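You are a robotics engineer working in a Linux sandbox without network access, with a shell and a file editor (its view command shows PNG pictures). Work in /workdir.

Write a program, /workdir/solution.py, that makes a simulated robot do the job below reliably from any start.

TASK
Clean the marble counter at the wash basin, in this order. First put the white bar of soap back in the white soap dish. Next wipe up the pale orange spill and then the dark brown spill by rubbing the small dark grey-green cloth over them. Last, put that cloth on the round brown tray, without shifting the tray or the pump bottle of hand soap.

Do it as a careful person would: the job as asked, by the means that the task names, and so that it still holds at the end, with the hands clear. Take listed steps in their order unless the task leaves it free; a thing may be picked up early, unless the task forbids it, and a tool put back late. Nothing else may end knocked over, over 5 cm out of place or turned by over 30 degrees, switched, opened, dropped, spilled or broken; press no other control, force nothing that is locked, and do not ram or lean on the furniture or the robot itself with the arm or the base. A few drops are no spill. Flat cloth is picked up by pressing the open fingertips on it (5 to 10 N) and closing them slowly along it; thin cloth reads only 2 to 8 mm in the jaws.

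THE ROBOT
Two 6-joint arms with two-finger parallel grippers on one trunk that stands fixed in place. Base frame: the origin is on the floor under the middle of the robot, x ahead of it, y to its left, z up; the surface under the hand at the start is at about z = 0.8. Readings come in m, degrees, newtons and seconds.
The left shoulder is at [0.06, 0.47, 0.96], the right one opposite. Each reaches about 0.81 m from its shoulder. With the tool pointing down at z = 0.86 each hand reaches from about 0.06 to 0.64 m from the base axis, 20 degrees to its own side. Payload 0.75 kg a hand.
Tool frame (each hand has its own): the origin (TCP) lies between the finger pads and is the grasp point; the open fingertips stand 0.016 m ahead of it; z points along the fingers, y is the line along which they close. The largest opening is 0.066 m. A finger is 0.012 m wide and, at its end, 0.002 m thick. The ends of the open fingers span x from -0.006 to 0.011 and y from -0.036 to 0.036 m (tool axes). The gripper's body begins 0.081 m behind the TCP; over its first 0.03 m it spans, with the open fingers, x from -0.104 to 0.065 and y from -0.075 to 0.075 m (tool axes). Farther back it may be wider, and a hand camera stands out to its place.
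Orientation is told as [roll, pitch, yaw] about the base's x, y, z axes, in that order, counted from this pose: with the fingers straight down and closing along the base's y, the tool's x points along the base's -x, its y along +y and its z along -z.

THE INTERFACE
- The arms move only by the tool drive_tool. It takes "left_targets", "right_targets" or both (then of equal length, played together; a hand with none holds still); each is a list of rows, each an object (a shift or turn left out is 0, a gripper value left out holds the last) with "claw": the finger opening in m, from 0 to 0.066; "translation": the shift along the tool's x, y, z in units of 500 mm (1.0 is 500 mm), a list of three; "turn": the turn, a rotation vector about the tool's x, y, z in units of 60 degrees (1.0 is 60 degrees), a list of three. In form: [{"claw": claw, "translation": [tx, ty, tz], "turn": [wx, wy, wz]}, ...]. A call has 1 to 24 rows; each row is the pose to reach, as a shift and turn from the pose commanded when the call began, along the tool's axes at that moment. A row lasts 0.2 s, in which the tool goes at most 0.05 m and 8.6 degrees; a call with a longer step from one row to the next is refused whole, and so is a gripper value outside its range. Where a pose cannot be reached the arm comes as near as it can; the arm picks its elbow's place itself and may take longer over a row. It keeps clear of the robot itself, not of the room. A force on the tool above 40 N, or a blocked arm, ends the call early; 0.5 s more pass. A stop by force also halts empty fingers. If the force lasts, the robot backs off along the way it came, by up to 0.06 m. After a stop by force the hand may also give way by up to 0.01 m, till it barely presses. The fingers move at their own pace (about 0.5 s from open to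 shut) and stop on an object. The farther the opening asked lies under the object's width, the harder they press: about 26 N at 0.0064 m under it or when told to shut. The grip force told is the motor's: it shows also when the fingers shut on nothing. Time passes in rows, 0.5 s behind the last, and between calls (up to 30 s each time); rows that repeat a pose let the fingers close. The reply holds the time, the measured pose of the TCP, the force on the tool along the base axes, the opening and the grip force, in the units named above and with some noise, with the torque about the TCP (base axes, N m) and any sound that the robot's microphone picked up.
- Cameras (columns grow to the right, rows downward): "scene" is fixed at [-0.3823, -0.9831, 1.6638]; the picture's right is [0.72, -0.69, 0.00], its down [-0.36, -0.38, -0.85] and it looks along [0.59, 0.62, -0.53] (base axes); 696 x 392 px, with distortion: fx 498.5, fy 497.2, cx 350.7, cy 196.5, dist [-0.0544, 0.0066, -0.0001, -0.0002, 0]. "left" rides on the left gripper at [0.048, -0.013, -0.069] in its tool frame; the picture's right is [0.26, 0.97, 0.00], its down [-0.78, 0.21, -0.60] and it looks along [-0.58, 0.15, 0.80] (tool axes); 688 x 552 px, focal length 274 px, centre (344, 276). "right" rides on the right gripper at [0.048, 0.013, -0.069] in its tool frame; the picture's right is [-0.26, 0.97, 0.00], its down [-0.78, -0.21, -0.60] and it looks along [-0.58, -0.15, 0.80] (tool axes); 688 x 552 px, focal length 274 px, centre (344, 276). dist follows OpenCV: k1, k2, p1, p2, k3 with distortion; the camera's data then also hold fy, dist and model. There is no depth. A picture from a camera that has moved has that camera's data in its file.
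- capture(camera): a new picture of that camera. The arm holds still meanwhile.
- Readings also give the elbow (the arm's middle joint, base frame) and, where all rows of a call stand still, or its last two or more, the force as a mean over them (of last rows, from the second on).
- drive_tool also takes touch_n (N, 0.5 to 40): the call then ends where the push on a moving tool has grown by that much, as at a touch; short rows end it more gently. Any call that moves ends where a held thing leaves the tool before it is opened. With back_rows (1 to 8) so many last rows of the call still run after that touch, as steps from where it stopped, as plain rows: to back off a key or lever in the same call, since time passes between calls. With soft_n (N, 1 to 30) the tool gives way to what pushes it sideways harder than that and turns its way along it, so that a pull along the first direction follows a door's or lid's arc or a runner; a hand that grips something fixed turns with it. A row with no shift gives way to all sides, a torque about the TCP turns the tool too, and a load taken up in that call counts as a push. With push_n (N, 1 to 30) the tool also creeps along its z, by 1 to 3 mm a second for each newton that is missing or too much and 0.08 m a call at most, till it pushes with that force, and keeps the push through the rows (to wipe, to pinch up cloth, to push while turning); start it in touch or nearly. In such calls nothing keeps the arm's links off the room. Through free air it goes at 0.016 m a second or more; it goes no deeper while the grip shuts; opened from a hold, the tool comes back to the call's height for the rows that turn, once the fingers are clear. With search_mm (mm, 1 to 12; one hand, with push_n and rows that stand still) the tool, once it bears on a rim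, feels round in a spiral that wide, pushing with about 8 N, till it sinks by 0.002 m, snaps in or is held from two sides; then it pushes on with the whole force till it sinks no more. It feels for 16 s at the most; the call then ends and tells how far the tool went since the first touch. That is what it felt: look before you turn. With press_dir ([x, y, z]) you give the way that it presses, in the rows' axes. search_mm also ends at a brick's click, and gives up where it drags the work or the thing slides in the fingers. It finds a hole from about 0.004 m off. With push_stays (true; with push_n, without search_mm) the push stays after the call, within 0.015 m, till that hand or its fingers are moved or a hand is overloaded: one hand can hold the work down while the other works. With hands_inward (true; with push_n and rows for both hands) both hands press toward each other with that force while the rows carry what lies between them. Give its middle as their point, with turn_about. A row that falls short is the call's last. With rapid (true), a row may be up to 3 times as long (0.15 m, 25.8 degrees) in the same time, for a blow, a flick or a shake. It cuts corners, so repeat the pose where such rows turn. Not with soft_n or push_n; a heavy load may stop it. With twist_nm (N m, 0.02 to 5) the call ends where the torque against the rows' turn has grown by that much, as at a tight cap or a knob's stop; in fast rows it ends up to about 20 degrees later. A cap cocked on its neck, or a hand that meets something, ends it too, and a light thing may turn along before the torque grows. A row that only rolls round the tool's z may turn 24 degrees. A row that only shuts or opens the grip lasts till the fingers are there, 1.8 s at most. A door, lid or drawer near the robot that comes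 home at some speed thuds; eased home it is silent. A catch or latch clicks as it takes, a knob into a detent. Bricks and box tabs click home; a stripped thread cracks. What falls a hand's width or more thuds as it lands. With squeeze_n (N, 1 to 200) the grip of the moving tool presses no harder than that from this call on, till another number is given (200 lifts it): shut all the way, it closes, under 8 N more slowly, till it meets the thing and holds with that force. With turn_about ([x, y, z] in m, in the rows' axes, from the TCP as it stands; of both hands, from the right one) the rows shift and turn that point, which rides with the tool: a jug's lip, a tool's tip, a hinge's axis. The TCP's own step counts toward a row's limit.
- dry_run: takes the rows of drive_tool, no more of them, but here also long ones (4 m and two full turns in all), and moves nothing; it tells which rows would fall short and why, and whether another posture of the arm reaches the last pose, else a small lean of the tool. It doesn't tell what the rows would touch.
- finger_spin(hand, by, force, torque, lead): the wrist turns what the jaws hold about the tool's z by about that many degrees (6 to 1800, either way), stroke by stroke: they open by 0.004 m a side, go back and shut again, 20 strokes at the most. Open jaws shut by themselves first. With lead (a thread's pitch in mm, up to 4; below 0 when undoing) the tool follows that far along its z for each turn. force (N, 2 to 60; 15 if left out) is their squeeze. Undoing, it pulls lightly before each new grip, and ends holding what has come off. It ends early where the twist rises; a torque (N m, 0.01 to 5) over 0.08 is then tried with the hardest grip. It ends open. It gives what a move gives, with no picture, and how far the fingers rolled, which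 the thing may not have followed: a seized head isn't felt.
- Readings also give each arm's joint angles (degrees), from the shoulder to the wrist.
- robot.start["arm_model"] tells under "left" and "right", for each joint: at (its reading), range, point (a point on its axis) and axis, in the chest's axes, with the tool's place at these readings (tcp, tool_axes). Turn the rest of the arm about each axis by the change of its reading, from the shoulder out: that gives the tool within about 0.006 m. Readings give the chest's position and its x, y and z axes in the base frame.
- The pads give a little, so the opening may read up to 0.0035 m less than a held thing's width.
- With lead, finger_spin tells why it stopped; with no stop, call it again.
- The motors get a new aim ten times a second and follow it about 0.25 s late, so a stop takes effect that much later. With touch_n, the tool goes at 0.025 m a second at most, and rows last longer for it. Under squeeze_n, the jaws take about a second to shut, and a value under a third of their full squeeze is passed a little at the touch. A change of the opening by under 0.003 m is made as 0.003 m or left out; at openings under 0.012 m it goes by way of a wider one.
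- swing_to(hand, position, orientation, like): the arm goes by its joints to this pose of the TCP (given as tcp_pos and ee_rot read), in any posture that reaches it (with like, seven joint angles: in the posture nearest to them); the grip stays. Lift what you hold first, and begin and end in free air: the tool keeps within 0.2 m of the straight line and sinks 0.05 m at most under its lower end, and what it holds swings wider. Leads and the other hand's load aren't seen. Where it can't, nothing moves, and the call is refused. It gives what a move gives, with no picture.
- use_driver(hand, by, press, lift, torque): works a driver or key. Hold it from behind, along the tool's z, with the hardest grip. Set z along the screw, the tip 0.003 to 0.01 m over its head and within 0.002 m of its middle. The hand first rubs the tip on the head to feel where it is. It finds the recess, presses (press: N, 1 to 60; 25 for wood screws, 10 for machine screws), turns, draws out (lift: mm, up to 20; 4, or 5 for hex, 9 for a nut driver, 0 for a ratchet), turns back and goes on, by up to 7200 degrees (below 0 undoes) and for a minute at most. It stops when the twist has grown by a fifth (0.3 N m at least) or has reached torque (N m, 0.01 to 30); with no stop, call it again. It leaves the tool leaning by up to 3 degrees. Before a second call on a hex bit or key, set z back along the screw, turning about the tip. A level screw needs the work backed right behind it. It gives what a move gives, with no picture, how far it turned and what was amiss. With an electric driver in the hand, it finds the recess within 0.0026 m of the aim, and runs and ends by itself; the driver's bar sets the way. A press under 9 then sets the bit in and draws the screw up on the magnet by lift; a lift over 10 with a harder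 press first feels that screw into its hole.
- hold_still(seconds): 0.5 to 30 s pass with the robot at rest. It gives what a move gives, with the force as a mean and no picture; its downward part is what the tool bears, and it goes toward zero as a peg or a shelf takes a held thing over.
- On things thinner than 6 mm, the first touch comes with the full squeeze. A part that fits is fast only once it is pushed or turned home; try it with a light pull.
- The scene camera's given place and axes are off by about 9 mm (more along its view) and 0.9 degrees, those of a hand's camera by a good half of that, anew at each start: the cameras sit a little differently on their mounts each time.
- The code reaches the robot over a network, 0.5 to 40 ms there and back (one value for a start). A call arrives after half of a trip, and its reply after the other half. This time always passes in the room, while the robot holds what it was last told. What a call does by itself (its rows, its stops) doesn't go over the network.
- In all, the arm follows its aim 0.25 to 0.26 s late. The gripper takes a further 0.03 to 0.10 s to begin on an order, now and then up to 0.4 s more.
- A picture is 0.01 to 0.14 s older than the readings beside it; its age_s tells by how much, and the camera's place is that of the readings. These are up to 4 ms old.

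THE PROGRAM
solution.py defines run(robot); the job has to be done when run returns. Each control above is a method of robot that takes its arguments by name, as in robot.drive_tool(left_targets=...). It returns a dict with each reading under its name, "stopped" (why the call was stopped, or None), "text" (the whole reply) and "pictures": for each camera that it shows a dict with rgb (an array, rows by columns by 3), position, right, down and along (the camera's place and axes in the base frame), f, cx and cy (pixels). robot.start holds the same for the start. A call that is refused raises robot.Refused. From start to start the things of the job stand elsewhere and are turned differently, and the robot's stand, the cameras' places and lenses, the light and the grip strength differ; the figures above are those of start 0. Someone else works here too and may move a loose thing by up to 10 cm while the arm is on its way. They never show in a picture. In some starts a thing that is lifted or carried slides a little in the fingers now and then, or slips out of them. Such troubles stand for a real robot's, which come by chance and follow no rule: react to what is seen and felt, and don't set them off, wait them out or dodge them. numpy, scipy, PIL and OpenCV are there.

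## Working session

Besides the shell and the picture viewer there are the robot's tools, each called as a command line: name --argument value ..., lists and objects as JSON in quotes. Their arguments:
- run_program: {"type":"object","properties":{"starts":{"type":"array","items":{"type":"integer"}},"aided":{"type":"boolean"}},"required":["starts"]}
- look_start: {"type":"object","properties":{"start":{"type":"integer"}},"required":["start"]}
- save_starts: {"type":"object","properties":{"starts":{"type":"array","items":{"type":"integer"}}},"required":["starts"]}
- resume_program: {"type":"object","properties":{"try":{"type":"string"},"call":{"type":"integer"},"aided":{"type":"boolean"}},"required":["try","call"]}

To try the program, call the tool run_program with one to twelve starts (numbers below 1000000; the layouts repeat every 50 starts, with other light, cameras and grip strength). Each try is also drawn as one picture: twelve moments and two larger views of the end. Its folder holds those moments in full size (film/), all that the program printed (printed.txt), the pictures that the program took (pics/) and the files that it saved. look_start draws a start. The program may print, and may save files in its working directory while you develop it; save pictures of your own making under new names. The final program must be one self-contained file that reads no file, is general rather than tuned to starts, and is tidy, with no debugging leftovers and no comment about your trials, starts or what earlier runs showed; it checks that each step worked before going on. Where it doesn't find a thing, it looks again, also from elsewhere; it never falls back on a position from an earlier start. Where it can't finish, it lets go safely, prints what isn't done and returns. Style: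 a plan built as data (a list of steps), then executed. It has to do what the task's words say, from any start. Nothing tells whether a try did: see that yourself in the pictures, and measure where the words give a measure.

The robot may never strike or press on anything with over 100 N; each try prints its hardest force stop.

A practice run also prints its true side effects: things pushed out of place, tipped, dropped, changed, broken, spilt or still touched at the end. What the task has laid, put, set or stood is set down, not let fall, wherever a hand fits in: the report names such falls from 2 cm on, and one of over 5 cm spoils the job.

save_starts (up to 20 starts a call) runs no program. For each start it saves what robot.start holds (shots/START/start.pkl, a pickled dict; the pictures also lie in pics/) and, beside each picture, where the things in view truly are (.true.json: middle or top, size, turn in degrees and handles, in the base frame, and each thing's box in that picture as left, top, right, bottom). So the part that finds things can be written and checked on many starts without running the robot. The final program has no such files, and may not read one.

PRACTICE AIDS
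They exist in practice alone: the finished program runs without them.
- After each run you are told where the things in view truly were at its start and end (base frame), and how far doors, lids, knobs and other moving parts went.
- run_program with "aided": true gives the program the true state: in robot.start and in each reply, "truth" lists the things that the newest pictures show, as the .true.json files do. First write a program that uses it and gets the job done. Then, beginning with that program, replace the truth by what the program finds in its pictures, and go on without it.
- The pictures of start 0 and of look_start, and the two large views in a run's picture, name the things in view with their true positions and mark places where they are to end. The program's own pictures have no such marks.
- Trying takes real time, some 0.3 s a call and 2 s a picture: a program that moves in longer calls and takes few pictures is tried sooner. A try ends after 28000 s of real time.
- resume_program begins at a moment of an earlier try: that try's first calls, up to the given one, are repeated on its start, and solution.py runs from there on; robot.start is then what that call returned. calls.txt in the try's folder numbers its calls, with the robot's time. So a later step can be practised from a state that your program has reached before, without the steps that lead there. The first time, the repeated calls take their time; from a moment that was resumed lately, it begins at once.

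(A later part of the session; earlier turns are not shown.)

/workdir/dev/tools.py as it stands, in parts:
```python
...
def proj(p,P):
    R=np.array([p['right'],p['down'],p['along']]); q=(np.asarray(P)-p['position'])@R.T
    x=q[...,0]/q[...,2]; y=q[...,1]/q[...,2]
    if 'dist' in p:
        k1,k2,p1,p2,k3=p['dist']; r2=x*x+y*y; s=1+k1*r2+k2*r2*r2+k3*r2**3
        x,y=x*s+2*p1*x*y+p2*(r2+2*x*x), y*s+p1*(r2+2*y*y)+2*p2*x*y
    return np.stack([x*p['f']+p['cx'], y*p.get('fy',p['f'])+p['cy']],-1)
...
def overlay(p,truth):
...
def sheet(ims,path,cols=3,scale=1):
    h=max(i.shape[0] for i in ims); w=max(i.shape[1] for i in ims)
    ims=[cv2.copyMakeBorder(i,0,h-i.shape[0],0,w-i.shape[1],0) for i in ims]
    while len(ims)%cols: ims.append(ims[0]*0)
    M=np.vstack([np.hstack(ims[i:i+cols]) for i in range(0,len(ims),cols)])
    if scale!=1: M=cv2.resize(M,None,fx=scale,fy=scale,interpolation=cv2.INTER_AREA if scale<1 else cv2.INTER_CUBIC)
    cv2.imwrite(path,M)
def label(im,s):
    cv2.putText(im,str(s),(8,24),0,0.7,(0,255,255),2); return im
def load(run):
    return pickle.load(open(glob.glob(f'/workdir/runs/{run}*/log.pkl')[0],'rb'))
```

View /workdir/viz/a.png

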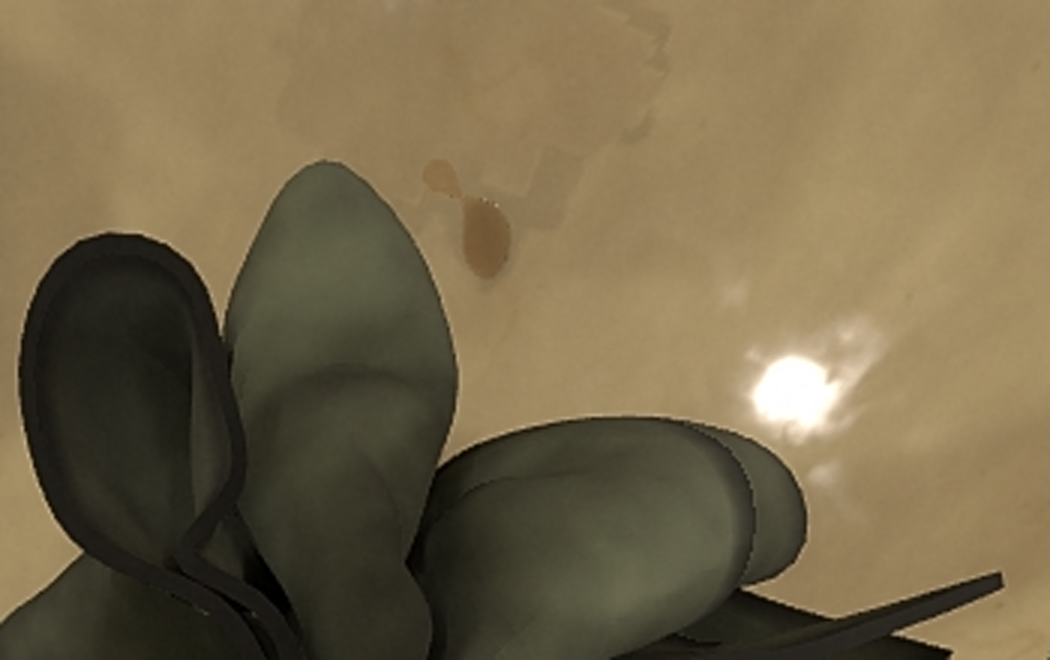

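```bash
cd /workdir; cat > dev/base.py <<'E'
import pickle, time
import numpy as np, cv2
from scipy.spatial.transform import Rotation as Rot
np.set_printoptions(precision=4, suppress=True, linewidth=200)
R0 = np.diag([-1., 1, -1])
SH = {'left': np.array([0.06, 0.47, 0.96]), 'right': np.array([0.06, -0.47, 0.96])}
_LOG = open('out.txt', 'w')
def say(*a): print(*a, file=_LOG, flush=True)
def rz(a): return Rot.from_euler('z', a, degrees=True).as_matrix()
def ry(a): return Rot.from_euler('y', a, degrees=True).as_matrix()
def orient(yaw=0, tilt=0, az=None):
    if az is None: az = yaw
    return rz(az) @ ry(-tilt) @ rz(yaw - az) @ R0
class Dev:
    def __init__(s, robot):
        s.r = robot; s.last = robot.start; s.cmd = {h: s.pose(h) for h in SH}; s.log = [('start', {}, robot.start, dict(s.cmd))]
    def pose(s, h):
        return np.array(s.last[h + '_tcp_pos']), Rot.from_euler('xyz', s.last[h + '_ee_rot'], degrees=True).as_matrix() @ R0
    def call(s, name, **kw):
        out = getattr(s.r, name)(**kw)
        if 'left_tcp_pos' in out: s.last = out
        s.log.append((name, kw, out, dict(s.cmd)))
        return out
    def show(s, h, tag=''):
        o = s.last; p, R = s.pose(h); pc, Rc = s.cmd[h]
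        say(tag, 't', o['time'], h[0], o[h + '_tcp_pos'], 'e', np.round((p - pc) * 1000, 1), np.round(Rot.from_matrix(R @ Rc.T).as_rotvec(degrees=True), 1), 'F', o[h + '_contact_force'], 'w', o[h + '_grip_width'], o[h + '_grip_force'], o['stopped'] or '')
    def rows(s, h, way, step=0.035, turn=7):
        p, R = s.cmd[h]; rows = []
        for p1, R1 in way:
            p1 = np.array(p1, float); R1 = R if R1 is None else R1
            w = Rot.from_matrix(R.T @ R1).as_rotvec()
            n = max(1, int(np.ceil(max(np.linalg.norm(p1 - p) / step, np.degrees(np.linalg.norm(w)) / turn))))
            for i in range(1, n + 1):
                rows.append((p + (p1 - p) * i / n, R @ Rot.from_rotvec(w * i / n).as_matrix()))
            p, R = p1, R1
        return rows
    def move(s, h, way, claw=None, step=0.035, turn=7, hold=0, **kw):
        rows = s.rows(h, way, step, turn); rows += [rows[-1]] * hold
        for k in range(0, len(rows), 24):
            out = []; p0, Ra = s.cmd[h]
            for p, R in rows[k:k + 24]:
                row = {'translation': (Ra.T @ (p - p0) / 0.5).tolist(), 'turn': (Rot.from_matrix(Ra.T @ R).as_rotvec(degrees=True) / 60).tolist()}
                if claw is not None: row['claw'] = claw
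                out.append(row)
            s.cmd[h] = (p, R)
            o = s.call('drive_tool', **{h + '_targets': out}, **kw)
            if o['stopped']: break
        return o
    def go(s, h, p, R=None, **kw):
        o = s.move(h, [(p, R)], **kw); s.show(h, 'go'); return o
    def swing(s, h, p, R):
        s.cmd[h] = (np.array(p, float), R)
        o = s.call('swing_to', hand=h, position=list(map(float, p)), orientation=Rot.from_matrix(R @ R0.T).as_euler('xyz', degrees=True).tolist()); s.show(h, 'swing'); return o
    def wait(s, h, t=0.5):
        s.call('hold_still', seconds=t); s.show(h, 'wait')
    def snap(s, cam):
        return s.call('capture', camera=cam)
    def save(s):
        pickle.dump(s.log, open('log.pkl', 'wb'))
def thing(o, name, key='centre'):
    for t in o['truth']:
        if t['name'] == name and key in t: return t
def wrap(a): return (a + 90) % 180 - 90
E
cat > dev/e4.py <<'E'
def run(robot):
    d = Dev(robot); h = 'right'
    try:
        so = thing(robot.start, 'bar of soap'); di = thing(robot.start, 'soap dish', 'top')
        c = np.array(so['centre']); yaw = wrap(so['yaw']); e = np.array(di['top']); yd = wrap(di['yaw'])
        p, R = d.pose(h)
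        d.go(h, [p[0], p[1], 1.10], orient())
        d.go(h, [0.38, -0.5, 1.08], orient(0, -15)); d.snap(h)
        d.wait(h); d.wait(h, 2); d.snap(h)
        d.swing(h, [0.38, -0.5, 1.0], orient(0, -15)); d.snap(h)
        d.go(h, [0.38, -0.5, 1.0], orient(0, -15), claw=0.0, hold=4); d.snap(h)
        d.go(h, [0.38, -0.5, 1.0], orient(0, -15), claw=0.066, hold=4)
        R = orient(yaw)
        for z in (0.15, 0.09, 0.05):
            d.go(h, c + [0, 0, z], R); d.snap(h)
        for dv in ([0.002, 0, 0], [0.004, 0, 0], [0.008, 0, 0], [0.004, 0, 0], [0, 0, 0], [-0.004, 0, 0], [0, 0.004, 0], [0, 0.008, 0], [0, 0.004, 0], [0, 0, 0], [0, -0.004, 0], [0, 0, 0.004], [0, 0, 0.008], [0, 0, 0.004], [0, 0, 0]):
            say(dv); d.go(h, c + [0, 0, 0.05] + dv, R)
        d.wait(h, 2); d.snap(h)
        R2 = orient(yd)
        d.go(h, c + [0, 0, 0.12], R)
        for z in (0.16, 0.10, 0.06):
            d.go(h, e + [0, 0, z], R2); d.snap(h)
        d.go(h, e + [0, 0, 0.16], R2)
        q = np.array([c[0] + 0.02, c[1] - 0.11, 0.0])
        d.go(h, q + [0, 0, 0.95], orient()); d.snap(h)
        d.go(h, q + [0, 0, 0.85], orient()); d.snap(h)
        for z in np.arange(0.835, 0.785, -0.007):
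            say('z', z); d.go(h, q + [0, 0, z], orient(), hold=2)
        d.snap(h)
        d.go(h, q + [0, 0, 0.85], orient(), hold=2)
        say('touch'); d.go(h, q + [0, 0, 0.78], orient(), step=0.005, touch_n=4); say(d.last['text'])
        d.go(h, q + [0, 0, 0.85], orient(), hold=2); d.snap(h)
    finally:
        d.save()
E
cat dev/base.py dev/e4.py > solution.py
```

```text
(no output)
```

run_program --starts '[6,8]' --aided true

```text
start 6: the program ran to its end; ended at 52 s after 59 calls; force stops 2, the hardest at 49 N; side effects: none; picture: runs/005_start6/film.png
truly, at the start (base frame, m): bar of soap middle [0.33, -0.469, 0.815], turned 108.0 degrees; soap dish top [0.553, -0.482, 0.81], turned 123.0 degrees; cleaning cloth middle [0.695, 0.461, 0.81], its own corners [[0.642, 0.516, 0.818], [0.648, 0.525, 0.822], [0.726, 0.519, 0.803], [0.723, 0.514, 0.801]], 18% lying open; round tray top [0.38, -0.22, 0.804], turned -90.0 degrees; soap pump middle [0.419, -0.193, 0.98], slid to -0.0 (shut 0.0, open 0.012); pump collar middle [0.42, -0.195, 0.883], turned -90.0 degrees; hand soap bottle middle [0.42, -0.195, 0.871], turned -90.0 degrees; round tray middle [0.38, -0.22, 0.812], turned -90.0 degrees; soap dish middle [0.553, -0.482, 0.812], turned 123.0 degrees; sponge middle [0.67, -0.33, 0.816]; top drawer unit drawer middle [0.382, -0.463, 0.657], slid to 0.0 (shut 0.0, open 0.333); toothbrush middle [0.69, -0.52, 0.808], turned -82.0 degrees
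truly, at the end (base frame, m): bar of soap middle [0.33, -0.469, 0.815], turned 108.0 degrees; soap dish top [0.553, -0.482, 0.81], turned 123.0 degrees; cleaning cloth middle [0.695, 0.461, 0.81], its own corners [[0.642, 0.516, 0.818], [0.648, 0.525, 0.822], [0.726, 0.519, 0.803], [0.723, 0.514, 0.801]], 18% lying open; round tray top [0.38, -0.22, 0.804], turned -90.0 degrees; soap pump middle [0.419, -0.193, 0.98], slid to -0.0 (shut 0.0, open 0.012); pump collar middle [0.42, -0.195, 0.883], turned -90.0 degrees; soap dish middle [0.553, -0.482, 0.812], turned 123.0 degrees; hand soap bottle middle [0.42, -0.195, 0.871], turned -90.0 degrees; top drawer unit drawer middle [0.382, -0.463, 0.657], slid to 0.0 (shut 0.0, open 0.333); round tray middle [0.38, -0.22, 0.812], turned -90.0 degrees; toothbrush middle [0.69, -0.52, 0.808], turned -82.0 degrees; face cloth middle [0.635, -0.795, 0.804], its own corners [[0.482, -0.674, 0.805], [0.513, -0.931, 0.803], [0.772, -0.91, 0.805], [0.746, -0.656, 0.806]], 100% lying open; sponge middle [0.67, -0.33, 0.816]; right towel ring middle [0.148, -0.84, 0.657], turned to 0.0 degrees (shut 0.0, open 90.0)
truly, parts that move: soap pump slides from 0 (shut) to 12 (open) mm: -0 at the start, -0 to -0 on the way, -0 at the end; top drawer unit drawer slides from 0 (shut) to 333 (open) mm: 0 at the start, 0 to 0 on the way, 0 at the end; second drawer unit drawer slides from 0 (shut) to 333 (open) mm: 0 at the start, 0 to 0 on the way, 0 at the end; right towel ring turns from 0 (shut) to 90 (open) degrees: 0 at the start, 0 to 0 on the way, 0 at the end

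start 8: the program ran to its end; ended at 49 s after 59 calls; force stops 1, the hardest at 47 N; side effects: none; picture: runs/005_start8/film.png
truly, at the start (base frame, m): bar of soap middle [0.36, -0.5, 0.815], turned -166.0 degrees; soap dish top [0.539, -0.539, 0.81], turned 42.0 degrees; cleaning cloth middle [0.695, 0.461, 0.81], its own corners [[0.642, 0.516, 0.818], [0.648, 0.525, 0.822], [0.726, 0.519, 0.803], [0.723, 0.514, 0.801]], 18% lying open; round tray top [0.38, -0.22, 0.804], turned -90.0 degrees; soap pump middle [0.419, -0.193, 0.98], slid to -0.0 (shut 0.0, open 0.012); pump collar middle [0.42, -0.195, 0.883], turned -90.0 degrees; hand soap bottle middle [0.42, -0.195, 0.871], turned -90.0 degrees; round tray middle [0.38, -0.22, 0.812], turned -90.0 degrees; sponge middle [0.67, -0.33, 0.816]; soap dish middle [0.539, -0.539, 0.812], turned 42.0 degrees
truly, at the end (base frame, m): bar of soap middle [0.36, -0.5, 0.815], turned -166.0 degrees; soap dish top [0.539, -0.539, 0.81], turned 42.0 degrees; cleaning cloth middle [0.695, 0.461, 0.81], its own corners [[0.642, 0.516, 0.818], [0.648, 0.525, 0.822], [0.726, 0.519, 0.803], [0.723, 0.514, 0.801]], 18% lying open; round tray top [0.38, -0.22, 0.804], turned -90.0 degrees; soap dish middle [0.539, -0.539, 0.812], turned 42.0 degrees; soap pump middle [0.419, -0.193, 0.98], slid to -0.0 (shut 0.0, open 0.012); pump collar middle [0.42, -0.195, 0.883], turned -90.0 degrees; hand soap bottle middle [0.42, -0.195, 0.871], turned -90.0 degrees; round tray middle [0.38, -0.22, 0.812], turned -90.0 degrees; face cloth middle [0.635, -0.795, 0.804], its own corners [[0.482, -0.674, 0.805], [0.513, -0.931, 0.803], [0.772, -0.91, 0.805], [0.746, -0.656, 0.806]], 100% lying open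; toothbrush middle [0.69, -0.52, 0.808], turned -82.0 degrees; sponge middle [0.67, -0.33, 0.816]; right towel ring middle [0.148, -0.84, 0.657], turned to 0.0 degrees (shut 0.0, open 90.0); plastic cup middle [0.79, -0.5, 0.85], turned -90.0 degrees; lid middle [0.81, -0.61, 0.848], turned -90.0 degrees; body butter jar middle [0.81, -0.61, 0.825], turned -90.0 degrees
truly, parts that move: soap pump slides from 0 (shut) to 12 (open) mm: -0 at the start, -0 to -0 on the way, -0 at the end; right towel ring turns from 0 (shut) to 90 (open) degrees: 0 at the start, 0 to 0 on the way, 0 at the end
```

```bash
cd /workdir; grep -vE "^(left_|chest|right_|time)" runs/005_start6/out.txt | cut -c1-330; echo; grep -vE "^(left_|chest|right_|time)" runs/005_start8/out.txt | tail -24| cut -c1-330
```

```text
go t 1.0 r [0.4069, -0.2703, 1.0985] e [-1.7 -0.3 -1.5] [-0.1 -0.   0.2] F [-9.2, -4.9, -7.2] w 0.066 0.1 
go t 2.9 r [0.3832, -0.4984, 1.0797] e [ 3.2  1.6 -0.3] [ 0.7 -0.6  0. ] F [7.8, 0.2, 3.1] w 0.066 0.1 
wait t 4.0 r [0.3826, -0.4994, 1.08] e [2.6 0.6 0. ] [ 0.7 -0.5 -0.1] F [7.5, -0.2, 3.0] w 0.066 0.2 
wait t 6.5 r [0.3822, -0.4996, 1.0798] e [ 2.2  0.4 -0.2] [ 0.7 -0.4 -0.1] F [5.6, 0.2, 1.6] w 0.066 0.1 
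swing t 7.5 r [0.3793, -0.5006, 1.0011] e [-0.7 -0.6  1.1] [ 0.1  0.1 -0.1] F [-0.2, -1.4, 6.0] w 0.066 0.0 
go t 9.4 r [0.3794, -0.5006, 0.9989] e [-0.6 -0.6 -1.1] [-0.1  0.3 -0.1] F [-0.4, -1.5, 5.0] w 0.0 25.8 
go t 11.8 r [0.3795, -0.5006, 0.9988] e [-0.5 -0.6 -1.2] [-0.1  0.3 -0.1] F [-0.2, 0.4, 1.8] w 0.066 0.0 
go t 14.5 r [0.3296, -0.4698, 0.9572] e [-0.4 -0.8 -7.8] [0.2 1.9 0.2] F [13.7, -2.0, 1.7] w 0.066 0.0 
go t 15.5 r [0.3307, -0.4688, 0.9078] e [0.7 0.2 2.8] [0.2 0.1 0. ] F [0.2, -1.5, 6.4] w 0.066 0.0 
go t 16.4 r [0.3299, -0.4688, 0.867] e [-0.1  0.2  2. ] [ 0.2  0.1 -0.1] F [0.8, -0.8, 8.1] w 0.066 0.1 
[0.002, 0, 0]
go t 17.2 r [0.3293, -0.4688, 0.8642] e [-2.7  0.2 -0.8] [ 0.2  0.5 -0.1] F [-5.8, -0.3, 4.5] w 0.066 0.1 
[0.004, 0, 0]
go t 17.9 r [0.3289, -0.4688, 0.8633] e [-5.1  0.2 -1.7] [ 0.1  0.6 -0.1] F [-9.2, -0.9, 2.8] w 0.066 0.0 
[0.008, 0, 0]
go t 18.6 r [0.3337, -0.4688, 0.8632] e [-4.3  0.2 -1.8] [ 0.2  0.5 -0.1] F [-10.3, -0.6, 1.1] w 0.066 0.1 
[0.004, 0, 0]
go t 19.3 r [0.3338, -0.4688, 0.8631] e [-0.2  0.2 -1.9] [ 0.2  0.5 -0.1] F [3.9, -0.7, 3.2] w 0.066 0.0 
[0, 0, 0]
go t 20.1 r [0.3281, -0.4685, 0.8598] e [-1.9  0.5 -5.2] [ 0.1  1.3 -0.1] F [9.1, 0.7, -0.6] w 0.066 0.0 
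[-0.004, 0, 0]
go t 20.8 r [0.3235, -0.4687, 0.8576] e [-2.5  0.3 -7.4] [ 0.2  1.7 -0.1] F [13.0, 0.4, -4.2] w 0.066 0.1 
[0, 0.004, 0]
go t 21.5 r [0.3234, -0.4657, 0.8575] e [-6.6 -0.7 -7.5] [ 0.1  1.7 -0.1] F [-2.0, -0.9, -4.3] w 0.066 0.1 
[0, 0.008, 0]
go t 22.2 r [0.3238, -0.4619, 0.8578] e [-6.2 -0.9 -7.2] [0.1 1.7 0. ] F [-0.6, -1.5, -4.9] w 0.066 0.0 
[0, 0.004, 0]
go t 22.9 r [0.324, -0.464, 0.8579] e [-6.   1.  -7.1] [ 0.1  1.6 -0.1] F [-1.3, 1.8, -4.9] w 0.066 0.0 
[0, 0, 0]
go t 23.6 r [0.3241, -0.4679, 0.8583] e [-5.9  1.1 -6.7] [ 0.1  1.6 -0.1] F [-3.7, 1.1, -1.5] w 0.066 0.1 
[0, -0.004, 0]
go t 24.4 r [0.3243, -0.4718, 0.8583] e [-5.7  1.2 -6.7] [ 0.1  1.5 -0.1] F [-1.6, 1.3, -6.6] w 0.066 0.1 
[0, 0, 0.004]
go t 25.1 r [0.3237, -0.4701, 0.8589] e [ -6.3  -1.1 -10.1] [ 0.1  1.9 -0.1] F [0.6, -1.2, -11.2] w 0.066 0.1 
[0, 0, 0.008]
go t 25.8 r [0.3235, -0.47, 0.8617] e [ -6.5  -1.  -11.3] [0.2 2.  0. ] F [1.9, -0.3, -11.9] w 0.066 0.1 
[0, 0, 0.004]
go t 26.5 r [0.3244, -0.4696, 0.8621] e [-5.6 -0.6 -6.9] [0.2 1.7 0. ] F [3.2, -0.5, -4.3] w 0.066 0.0 
[0, 0, 0]
go t 27.2 r [0.3276, -0.4696, 0.862] e [-2.4 -0.6 -3. ] [0.1 0.9 0. ] F [2.1, -0.6, 2.1] w 0.066 0.1 
wait t 29.8 r [0.3276, -0.4695, 0.862] e [-2.4 -0.5 -3. ] [0.1 0.9 0. ] F [1.1, -0.3, 2.1] w 0.066 0.0 
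go t 30.7 r [0.3257, -0.4692, 0.9237] e [ -4.3  -0.2 -11.3] [0.2 2.  0.1] F [2.8, 0.7, -9.4] w 0.066 0.0 
go t 32.6 r [0.55, -0.4807, 0.9638] e [-3.   1.3 -6.2] [ 0.1  0.6 -0.1] F [-17.9, 1.4, -5.0] w 0.066 0.0 
go t 33.5 r [0.5512, -0.4817, 0.9074] e [-1.8  0.3 -2.6] [ 0.   0.4 -0.1] F [1.7, 0.5, 4.2] w 0.066 0.1 
go t 34.5 r [0.5505, -0.482, 0.8675] e [-2.5  0.  -2.5] [-0.   0.4 -0.1] F [2.1, -0.2, 4.3] w 0.066 0.0 
go t 35.6 r [0.5512, -0.4818, 0.9422] e [ -1.8   0.2 -27.8] [ 0.1  3.  -0.1] F [2.0, -0.6, -6.2] w 0.066 0.0 
go t 38.0 r [0.3505, -0.577, 0.9399] e [  0.5   2.  -10.1] [ 0.5  1.7 -0.2] F [14.1, -4.7, 0.2] w 0.066 0.2 
go t 39.1 r [0.3511, -0.5782, 0.8528] e [1.1 0.8 2.8] [ 0.   0.1 -0.1] F [1.1, 1.2, 6.3] w 0.066 0.0 
z 0.835
go t 40.3 r [0.3514, -0.5793, 0.836] e [ 1.4 -0.3  1. ] [ 0.   0.1 -0.1] F [1.8, 0.3, 7.1] w 0.066 0.0 
z 0.828
go t 41.4 r [0.3504, -0.579, 0.829] e [0.4 0.  1. ] [ 0.   0.1 -0.1] F [2.1, 0.1, 7.3] w 0.066 0.2 
z 0.821
go t 42.5 r [0.3496, -0.5785, 0.8218] e [-0.4  0.5  0.8] [ 0.   0.1 -0.1] F [2.3, 0.1, 7.0] w 0.066 0.1 
z 0.814
go t 43.6 r [0.35, -0.5792, 0.8167] e [-0.  -0.2  2.7] [-0.1  0.  -0.1] F [-0.2, 0.3, 13.1] w 0.0657 0.1 
z 0.8069999999999999
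go t 44.8 r [0.3508, -0.5795, 0.8158] e [ 0.8 -0.5  8.8] [-0.4 -0.4 -0.7] F [-7.3, 3.8, 34.0] w 0.0653 0.1 
z 0.7999999999999999
go t 45.6 r [0.3508, -0.5793, 0.8163] e [ 0.8 -0.3 16.3] [-0.3 -0.6 -1.4] F [-3.6, 3.4, 4.7] w 0.0653 0.0 stopped in row 2 (right hand): the force on the tool passed its limit at 49 N (the readings are from after the stop); the commanded pose is now the measured one
z 0.7929999999999999
go t 46.8 r [0.3511, -0.5794, 0.8161] e [ 1.1 -0.4 23.1] [-0.4 -0.7 -1.6] F [-8.2, 4.6, 21.3] w 0.0653 0.0 
z 0.7859999999999999
go t 47.8 r [0.3514, -0.5796, 0.8164] e [ 1.4 -0.6 30.4] [-0.4 -0.9 -2.4] F [-4.3, 3.8, 6.3] w 0.0653 0.0 stopped in row 3 (right hand): the force on the tool passed its limit at 41 N (the readings are from after the stop); the commanded pose is now the measured one
go t 49.1 r [0.3474, -0.578, 0.8719] e [-2.6  1.  21.9] [ 0.   0.5 -2.2] F [0.4, -1.6, -10.0] w 0.066 0.0 
touch
go t 50.4 r [0.3514, -0.5798, 0.8718] e [ 1.4 -0.8 91.8] [-0.4 -0.8 -2.2] F [3.8, -1.3, -1.0] w 0.066 0.0 stopped in row 3 (right hand): the force on the tool changed by as much as was asked; the commanded pose now lies on the row's line, as far along as the tool got
right joints allow a turn about the tool's z of: [190.0, -150.0]
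stops so far: 2, the hardest at 49 N
stopped in row 3 (right hand): the force on the tool changed by as much as was asked; the commanded pose now lies on the row's line, as far along as the tool got
go t 51.7 r [0.3466, -0.5772, 0.9349] e [-3.4  1.8 84.9] [-0.1  0.4 -2.2] F [1.4, -2.1, -9.2] w 0.066 0.2 

go t 36.5 r [0.3787, -0.6089, 0.8512] e [-1.3  1.1  1.2] [ 0.2  0.4 -0. ] F [2.8, -0.5, 5.7] w 0.0658 0.0 
z 0.835
go t 37.7 r [0.3798, -0.6091, 0.8355] e [-0.2  0.9  0.5] [ 0.2  0.4 -0. ] F [2.8, 0.0, 6.3] w 0.0658 0.0 
z 0.828
go t 38.8 r [0.3796, -0.6092, 0.8275] e [-0.4  0.8 -0.5] [ 0.2  0.4 -0. ] F [3.2, -1.5, 6.5] w 0.0658 0.1 
z 0.821
go t 39.9 r [0.3797, -0.6092, 0.821] e [-0.3  0.8  0. ] [ 0.2  0.4 -0. ] F [2.4, -0.8, 6.6] w 0.0658 0.2 
z 0.814
go t 41.0 r [0.3797, -0.6089, 0.8156] e [-0.3  1.1  1.6] [ 0.1  0.3 -0. ] F [2.6, -1.9, 15.1] w 0.0658 0.1 
z 0.8069999999999999
go t 42.1 r [0.3806, -0.6097, 0.815] e [0.6 0.3 8. ] [0.  0.  0.9] F [0.3, -1.0, 29.6] w 0.066 0.6 
z 0.7999999999999999
go t 43.0 r [0.3805, -0.6095, 0.8158] e [ 0.5  0.5 15.8] [ 0.  -0.2  1.4] F [1.9, -1.3, 5.8] w 0.066 0.6 stopped in row 3 (right hand): the force on the tool passed its limit at 47 N (the readings are from after the stop); the commanded pose is now the measured one
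z 0.7929999999999999
go t 44.1 r [0.3809, -0.6096, 0.8155] e [ 0.9  0.4 22.5] [-0.1 -0.4  1.9] F [-0.6, -0.9, 22.6] w 0.066 0.9 
z 0.7859999999999999
go t 45.2 r [0.3815, -0.6098, 0.815] e [ 1.5  0.2 29. ] [-0.3 -0.7  2.4] F [-6.8, 0.5, 37.2] w 0.066 0.3 
go t 46.6 r [0.3753, -0.6074, 0.8547] e [-4.7  2.6  4.7] [0.5 1.  1.2] F [-1.2, 1.0, -10.9] w 0.0658 0.1 
touch
go t 48.0 r [0.3797, -0.6094, 0.8523] e [-0.3  0.6 72.3] [-0.1 -0.1  1.1] F [-0.6, 0.5, -4.2] w 0.0658 0.1 stopped in row 5 (right hand): the force on the tool changed by as much as was asked; the commanded pose now lies on the row's line, as far along as the tool got
right joints allow a turn about the tool's z of: [200.0, -150.0]
stops so far: 1, the hardest at 47 N
stopped in row 5 (right hand): the force on the tool changed by as much as was asked; the commanded pose now lies on the row's line, as far along as the tool got
go t 49.3 r [0.378, -0.6087, 0.9149] e [-2.   1.3 64.9] [0.4 1.  1.1] F [-0.4, -0.7, -9.3] w 0.0658 0.0 
```

```bash
cd /workdir; cat > /tmp/v.py <<'E'
import sys; sys.path.insert(0,'dev')
from tools import *
L=load('005_start8'); ims=[]
T=L[0][2]['truth']
for i,(n,k,o,_) in enumerate(L):
    for c,p in o.get('pictures',{}).items():
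        if c=='right' and i: ims.append(label(overlay(p,T),f'{i} {c}'))
sheet(ims[1:13],'viz/a.png',4,0.7)
E
python3 /tmp/v.py
```

```text
(no output)
```

View /workdir/viz/a.png

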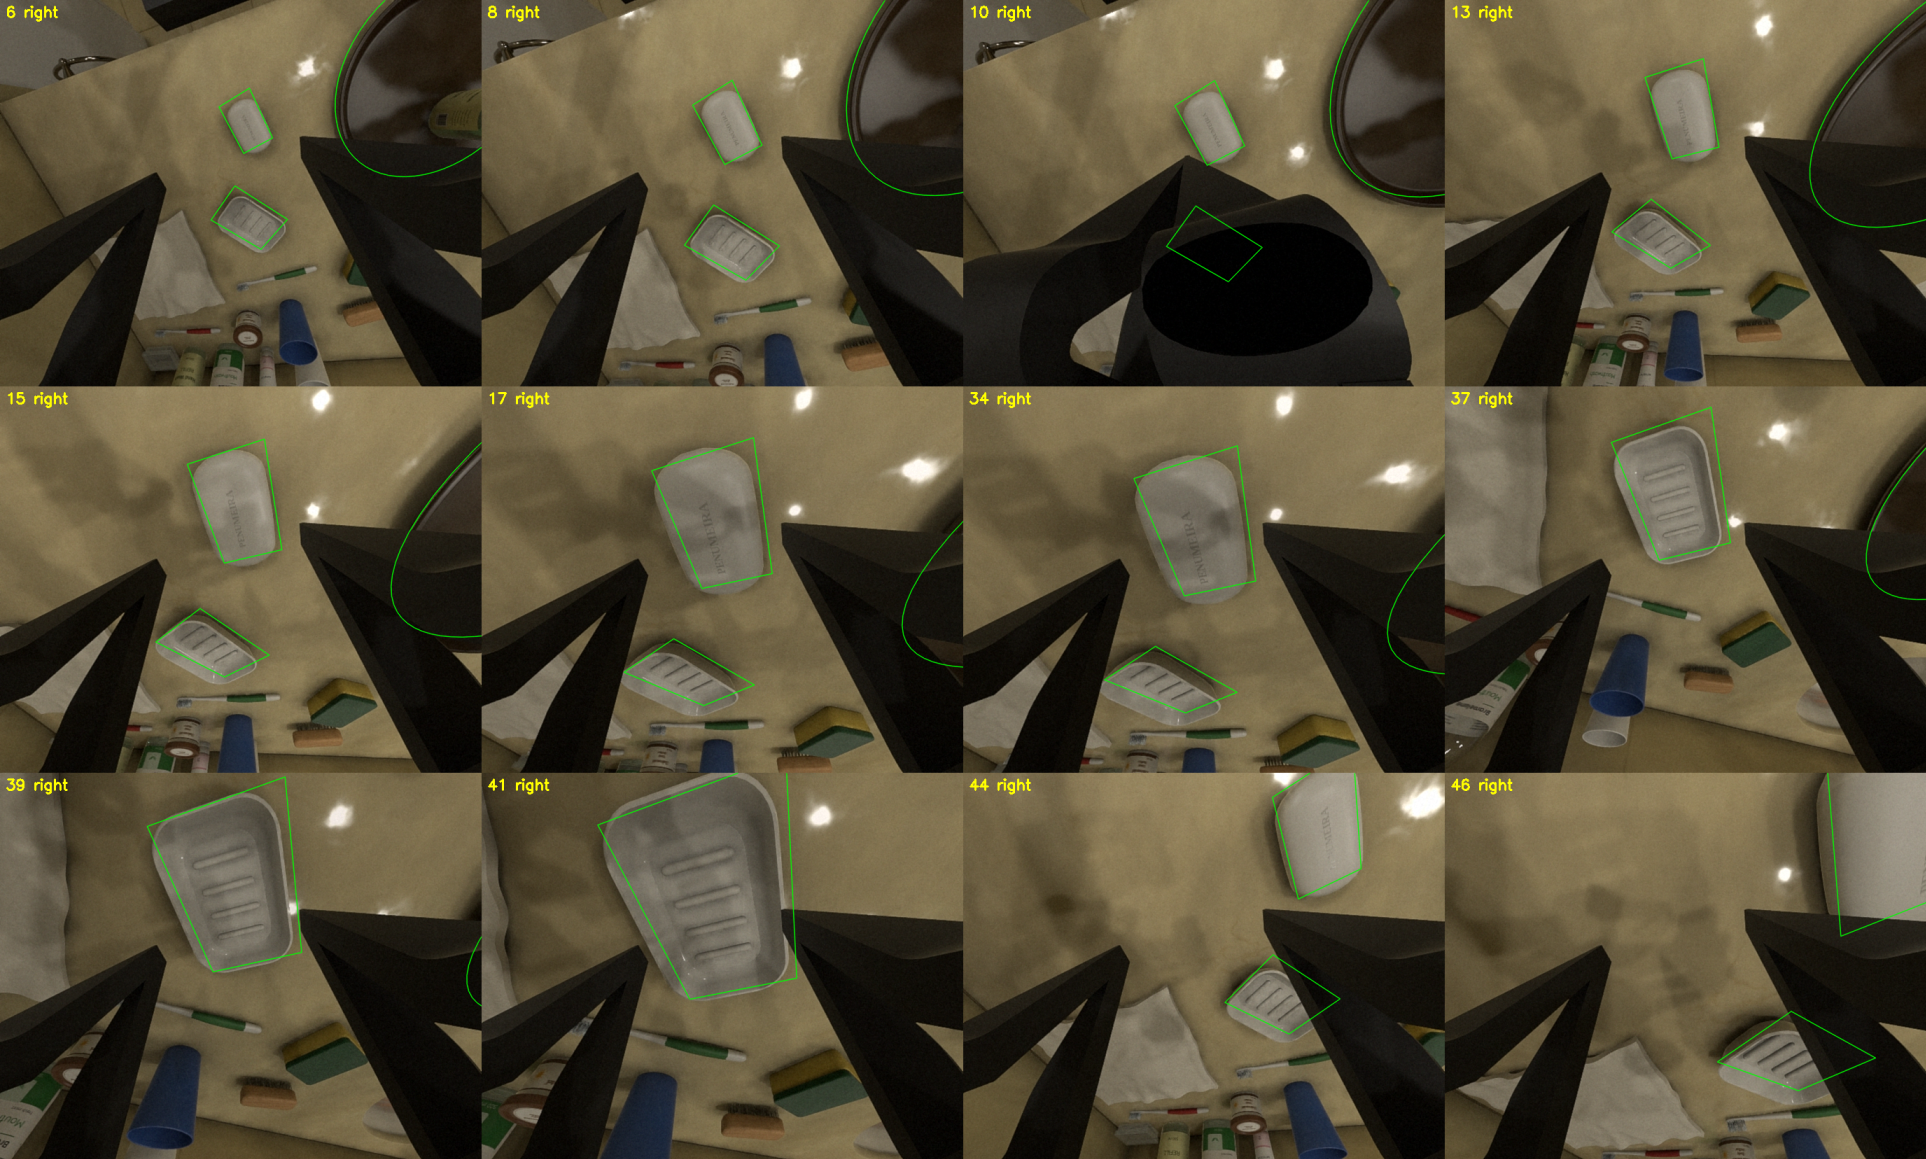

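```bash
cd /workdir; cat > /tmp/v.py <<'E'
import sys; sys.path.insert(0,'dev')
from tools import *
def feat(p):
    im=cv2.GaussianBlur(p['rgb'].astype('f'),(0,0),1.0)+4
    L=np.log(im); u=L[...,0]-L[...,1]; v=L[...,2]-L[...,1]; g=L[...,1]
    m=g>np.percentile(g,55)
    ref=np.array([np.median(u[m]),np.median(v[m]),np.median(g[m])])
    return u-ref[0],v-ref[1],g-ref[2],ref
ims=[]
P=[]
L=load('005_start8'); P+=[L[6][2]['pictures']['right'],L[17][2]['pictures']['right'],L[39][2]['pictures']['right']]
L=load('005_start6'); P+=[L[17][2]['pictures']['right']]
L=load('002'); P+=[L[8][2]['pictures']['left'],L[10][2]['pictures']['left']]
L=load('004'); P+=[L[-2][2]['pictures']['left']]
P+=[pickle.load(open('shots/1/start.pkl','rb'))['pictures']['right']]
for p in P:
    u,v,g,ref=feat(p); print(ref)
    ims.append(np.clip(np.stack([128+v*400,128+0*g,128+u*400],-1),0,255).astype('u1'))
    ims.append(cv2.applyColorMap(np.clip(128+v*400,0,255).astype('u1'),cv2.COLORMAP_JET))
sheet(ims,'viz/a.png',4,0.62)
for s in range(20):
    d=pickle.load(open(f'shots/{s}/start.pkl','rb'))
    print(s,*[feat(d['pictures'][c])[3].round(2) for c in('left','right','scene')])
E
python3 /tmp/v.py
```

```text
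[ 0.1165 -0.3382  4.671 ]
[ 0.1157 -0.3314  4.7739]
[ 0.1111 -0.3342  4.6784]
[ 0.0984 -0.2989  4.7736]
[ 0.0711 -0.3043  4.8948]
[ 0.081  -0.3203  4.8477]
[ 0.1471 -0.338   4.8458]
[ 0.1446 -0.3479  4.8129]
0 [ 0.07 -0.31  4.87] [ 0.05 -0.28  4.9 ] [ 0.12 -0.35  4.64]
1 [ 0.15 -0.34  4.81] [ 0.14 -0.35  4.81] [ 0.12 -0.34  4.64]
2 [ 0.08 -0.29  4.84] [ 0.05 -0.29  4.81] [ 0.08 -0.32  4.78]
3 [ 0.09 -0.3   4.89] [ 0.09 -0.29  4.88] [ 0.06 -0.29  4.63]
4 [ 0.07 -0.29  4.8 ] [ 0.08 -0.28  4.77] [ 0.11 -0.35  4.76]
5 [ 0.06 -0.27  4.91] [ 0.07 -0.28  4.86] [ 0.07 -0.32  4.84]
6 [ 0.06 -0.28  4.8 ] [ 0.1  -0.3   4.74] [ 0.12 -0.4   4.47]
7 [ 0.09 -0.3   4.89] [ 0.   -0.25  4.85] [ 0.03 -0.31  4.74]
8 [ 0.09 -0.3   4.94] [ 0.12 -0.34  4.75] [ 0.11 -0.33  4.68]
9 [ 0.08 -0.29  4.81] [ 0.07 -0.3   4.7 ] [ 0.11 -0.35  4.7 ]
10 [ 0.04 -0.3   4.91] [ 0.05 -0.34  5.  ] [ 0.1  -0.37  4.77]
11 [ 0.17 -0.36  4.95] [ 0.11 -0.33  4.88] [ 0.07 -0.31  4.79]
12 [ 0.03 -0.25  5.14] [ 0.04 -0.31  5.  ] [ 0.05 -0.33  4.72]
13 [ 0.06 -0.26  4.93] [ 0.06 -0.28  4.93] [ 0.07 -0.29  4.76]
14 [ 0.08 -0.29  4.94] [ 0.06 -0.29  4.71] [ 0.07 -0.3   4.63]
15 [ 0.15 -0.34  4.6 ] [ 0.15 -0.38  4.75] [ 0.15 -0.39  4.59]
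16 [ 0.08 -0.32  4.88] [ 0.09 -0.28  4.86] [ 0.13 -0.33  4.72]
17 [ 0.08 -0.3   4.92] [ 0.08 -0.29  4.74] [ 0.05 -0.29  4.62]
18 [ 0.09 -0.31  4.95] [ 0.23 -0.4   4.79] [ 0.06 -0.31  4.67]
19 [ 0.09 -0.33  4.81] [ 0.11 -0.31  4.93] [ 0.17 -0.42  4.59]
```

View /workdir/viz/a.png

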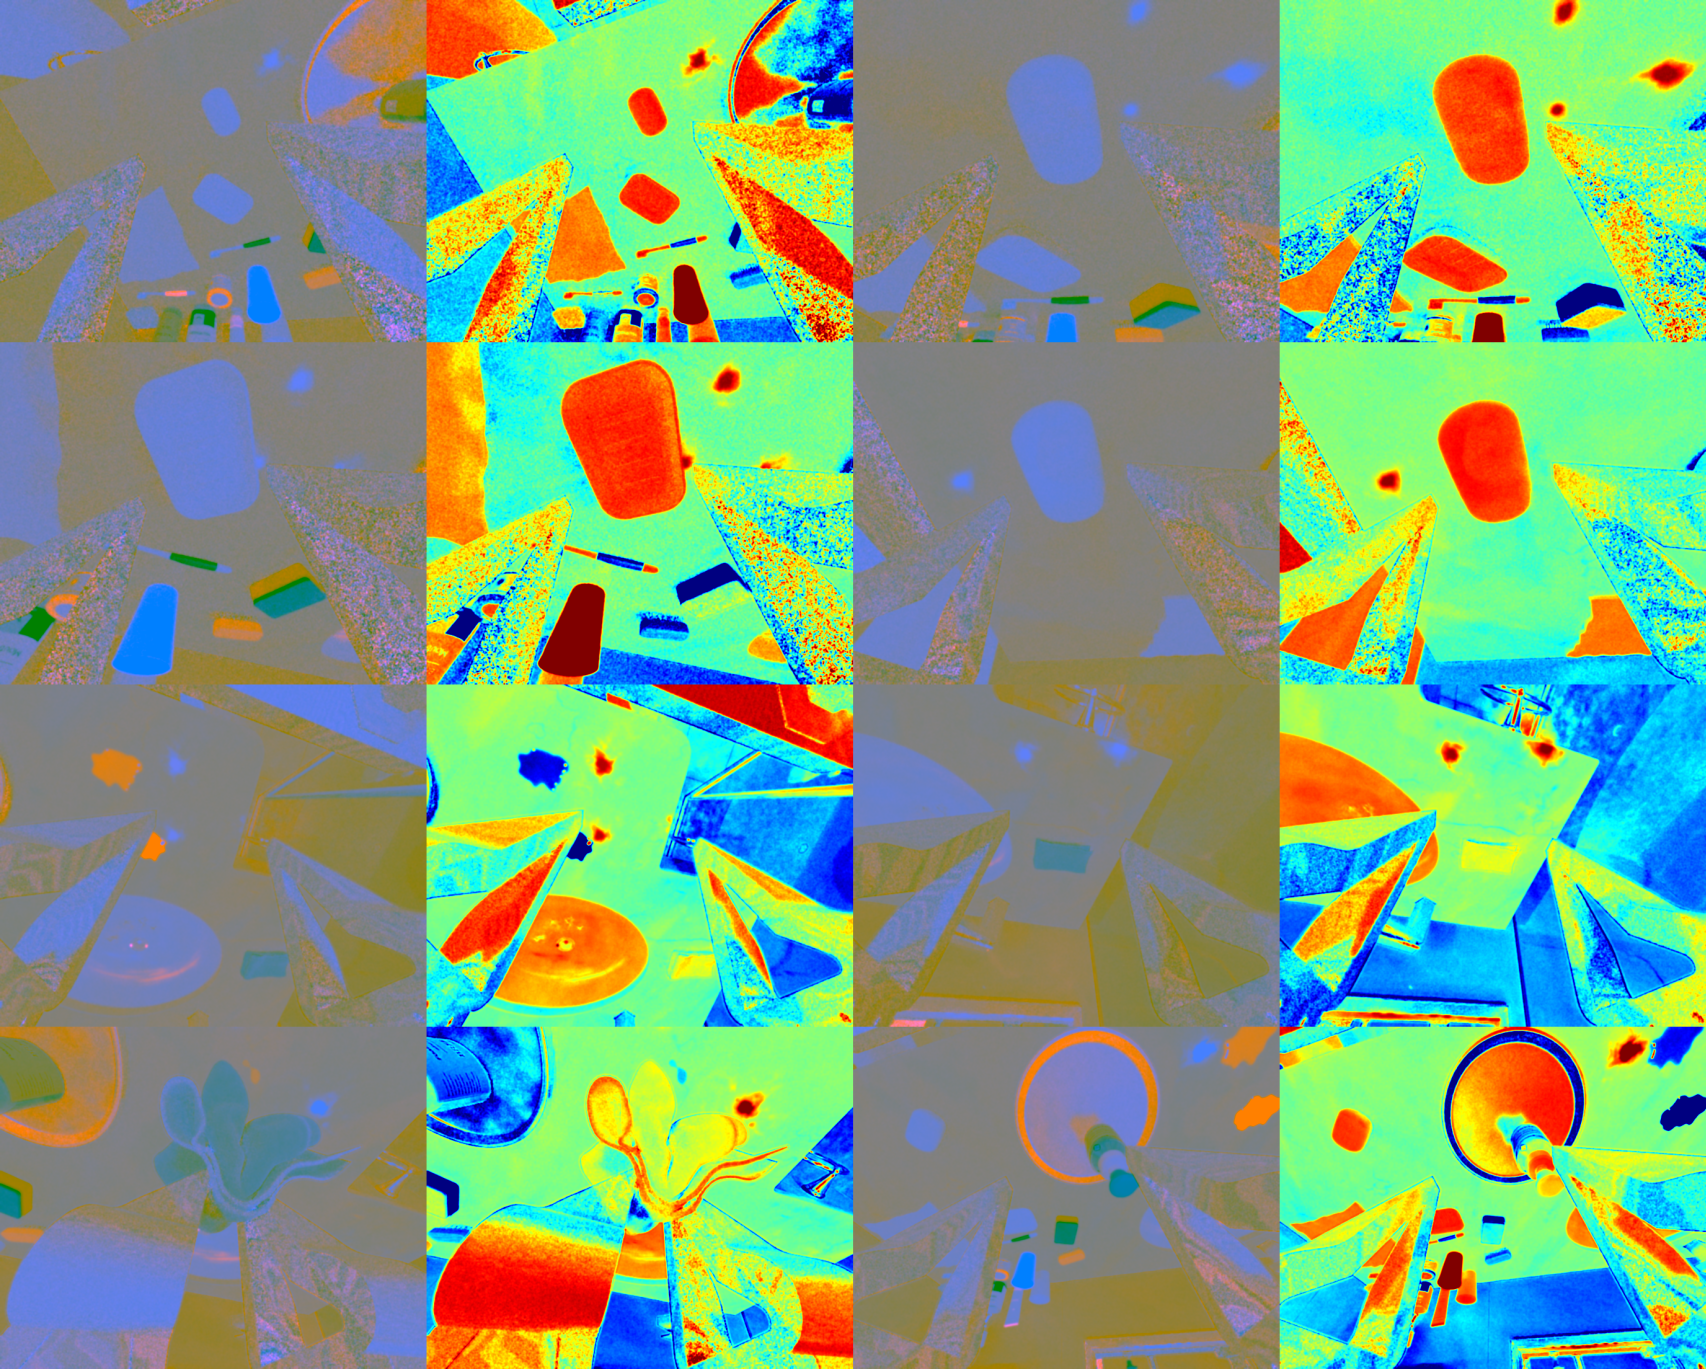

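```bash
cd /workdir; cat > /tmp/v.py <<'E'
import sys; sys.path.insert(0,'dev')
from tools import *
ims=[]
for s,c in ((3,'right'),(3,'left'),(17,'right'),(8,'left')):
    d=pickle.load(open(f'shots/{s}/start.pkl','rb')); p=d['pictures'][c]
    im=(255*(p['rgb'][:,:,::-1]/255.)**0.5).astype('u1').copy()
    R=Rot.from_euler('xyz',d[c+'_ee_rot'],degrees=True).as_matrix()@R0
    im=cv2.resize(im[150:400,150:550],None,fx=2.2,fy=2.2,interpolation=cv2.INTER_CUBIC)
    for x in(-.006,.006):
        for y in(-.035,-.033,.033,.035):
            uv=(proj(p,R@[x,y,.016]+d[c+'_tcp_pos'])-[150,150])*2.2; cv2.circle(im,tuple(np.round(uv).astype(int)),2,(0,255,0),-1)
    ims.append(im)
sheet(ims,'viz/a.png',2)
E
python3 /tmp/v.py
```

```text
(no output)
```

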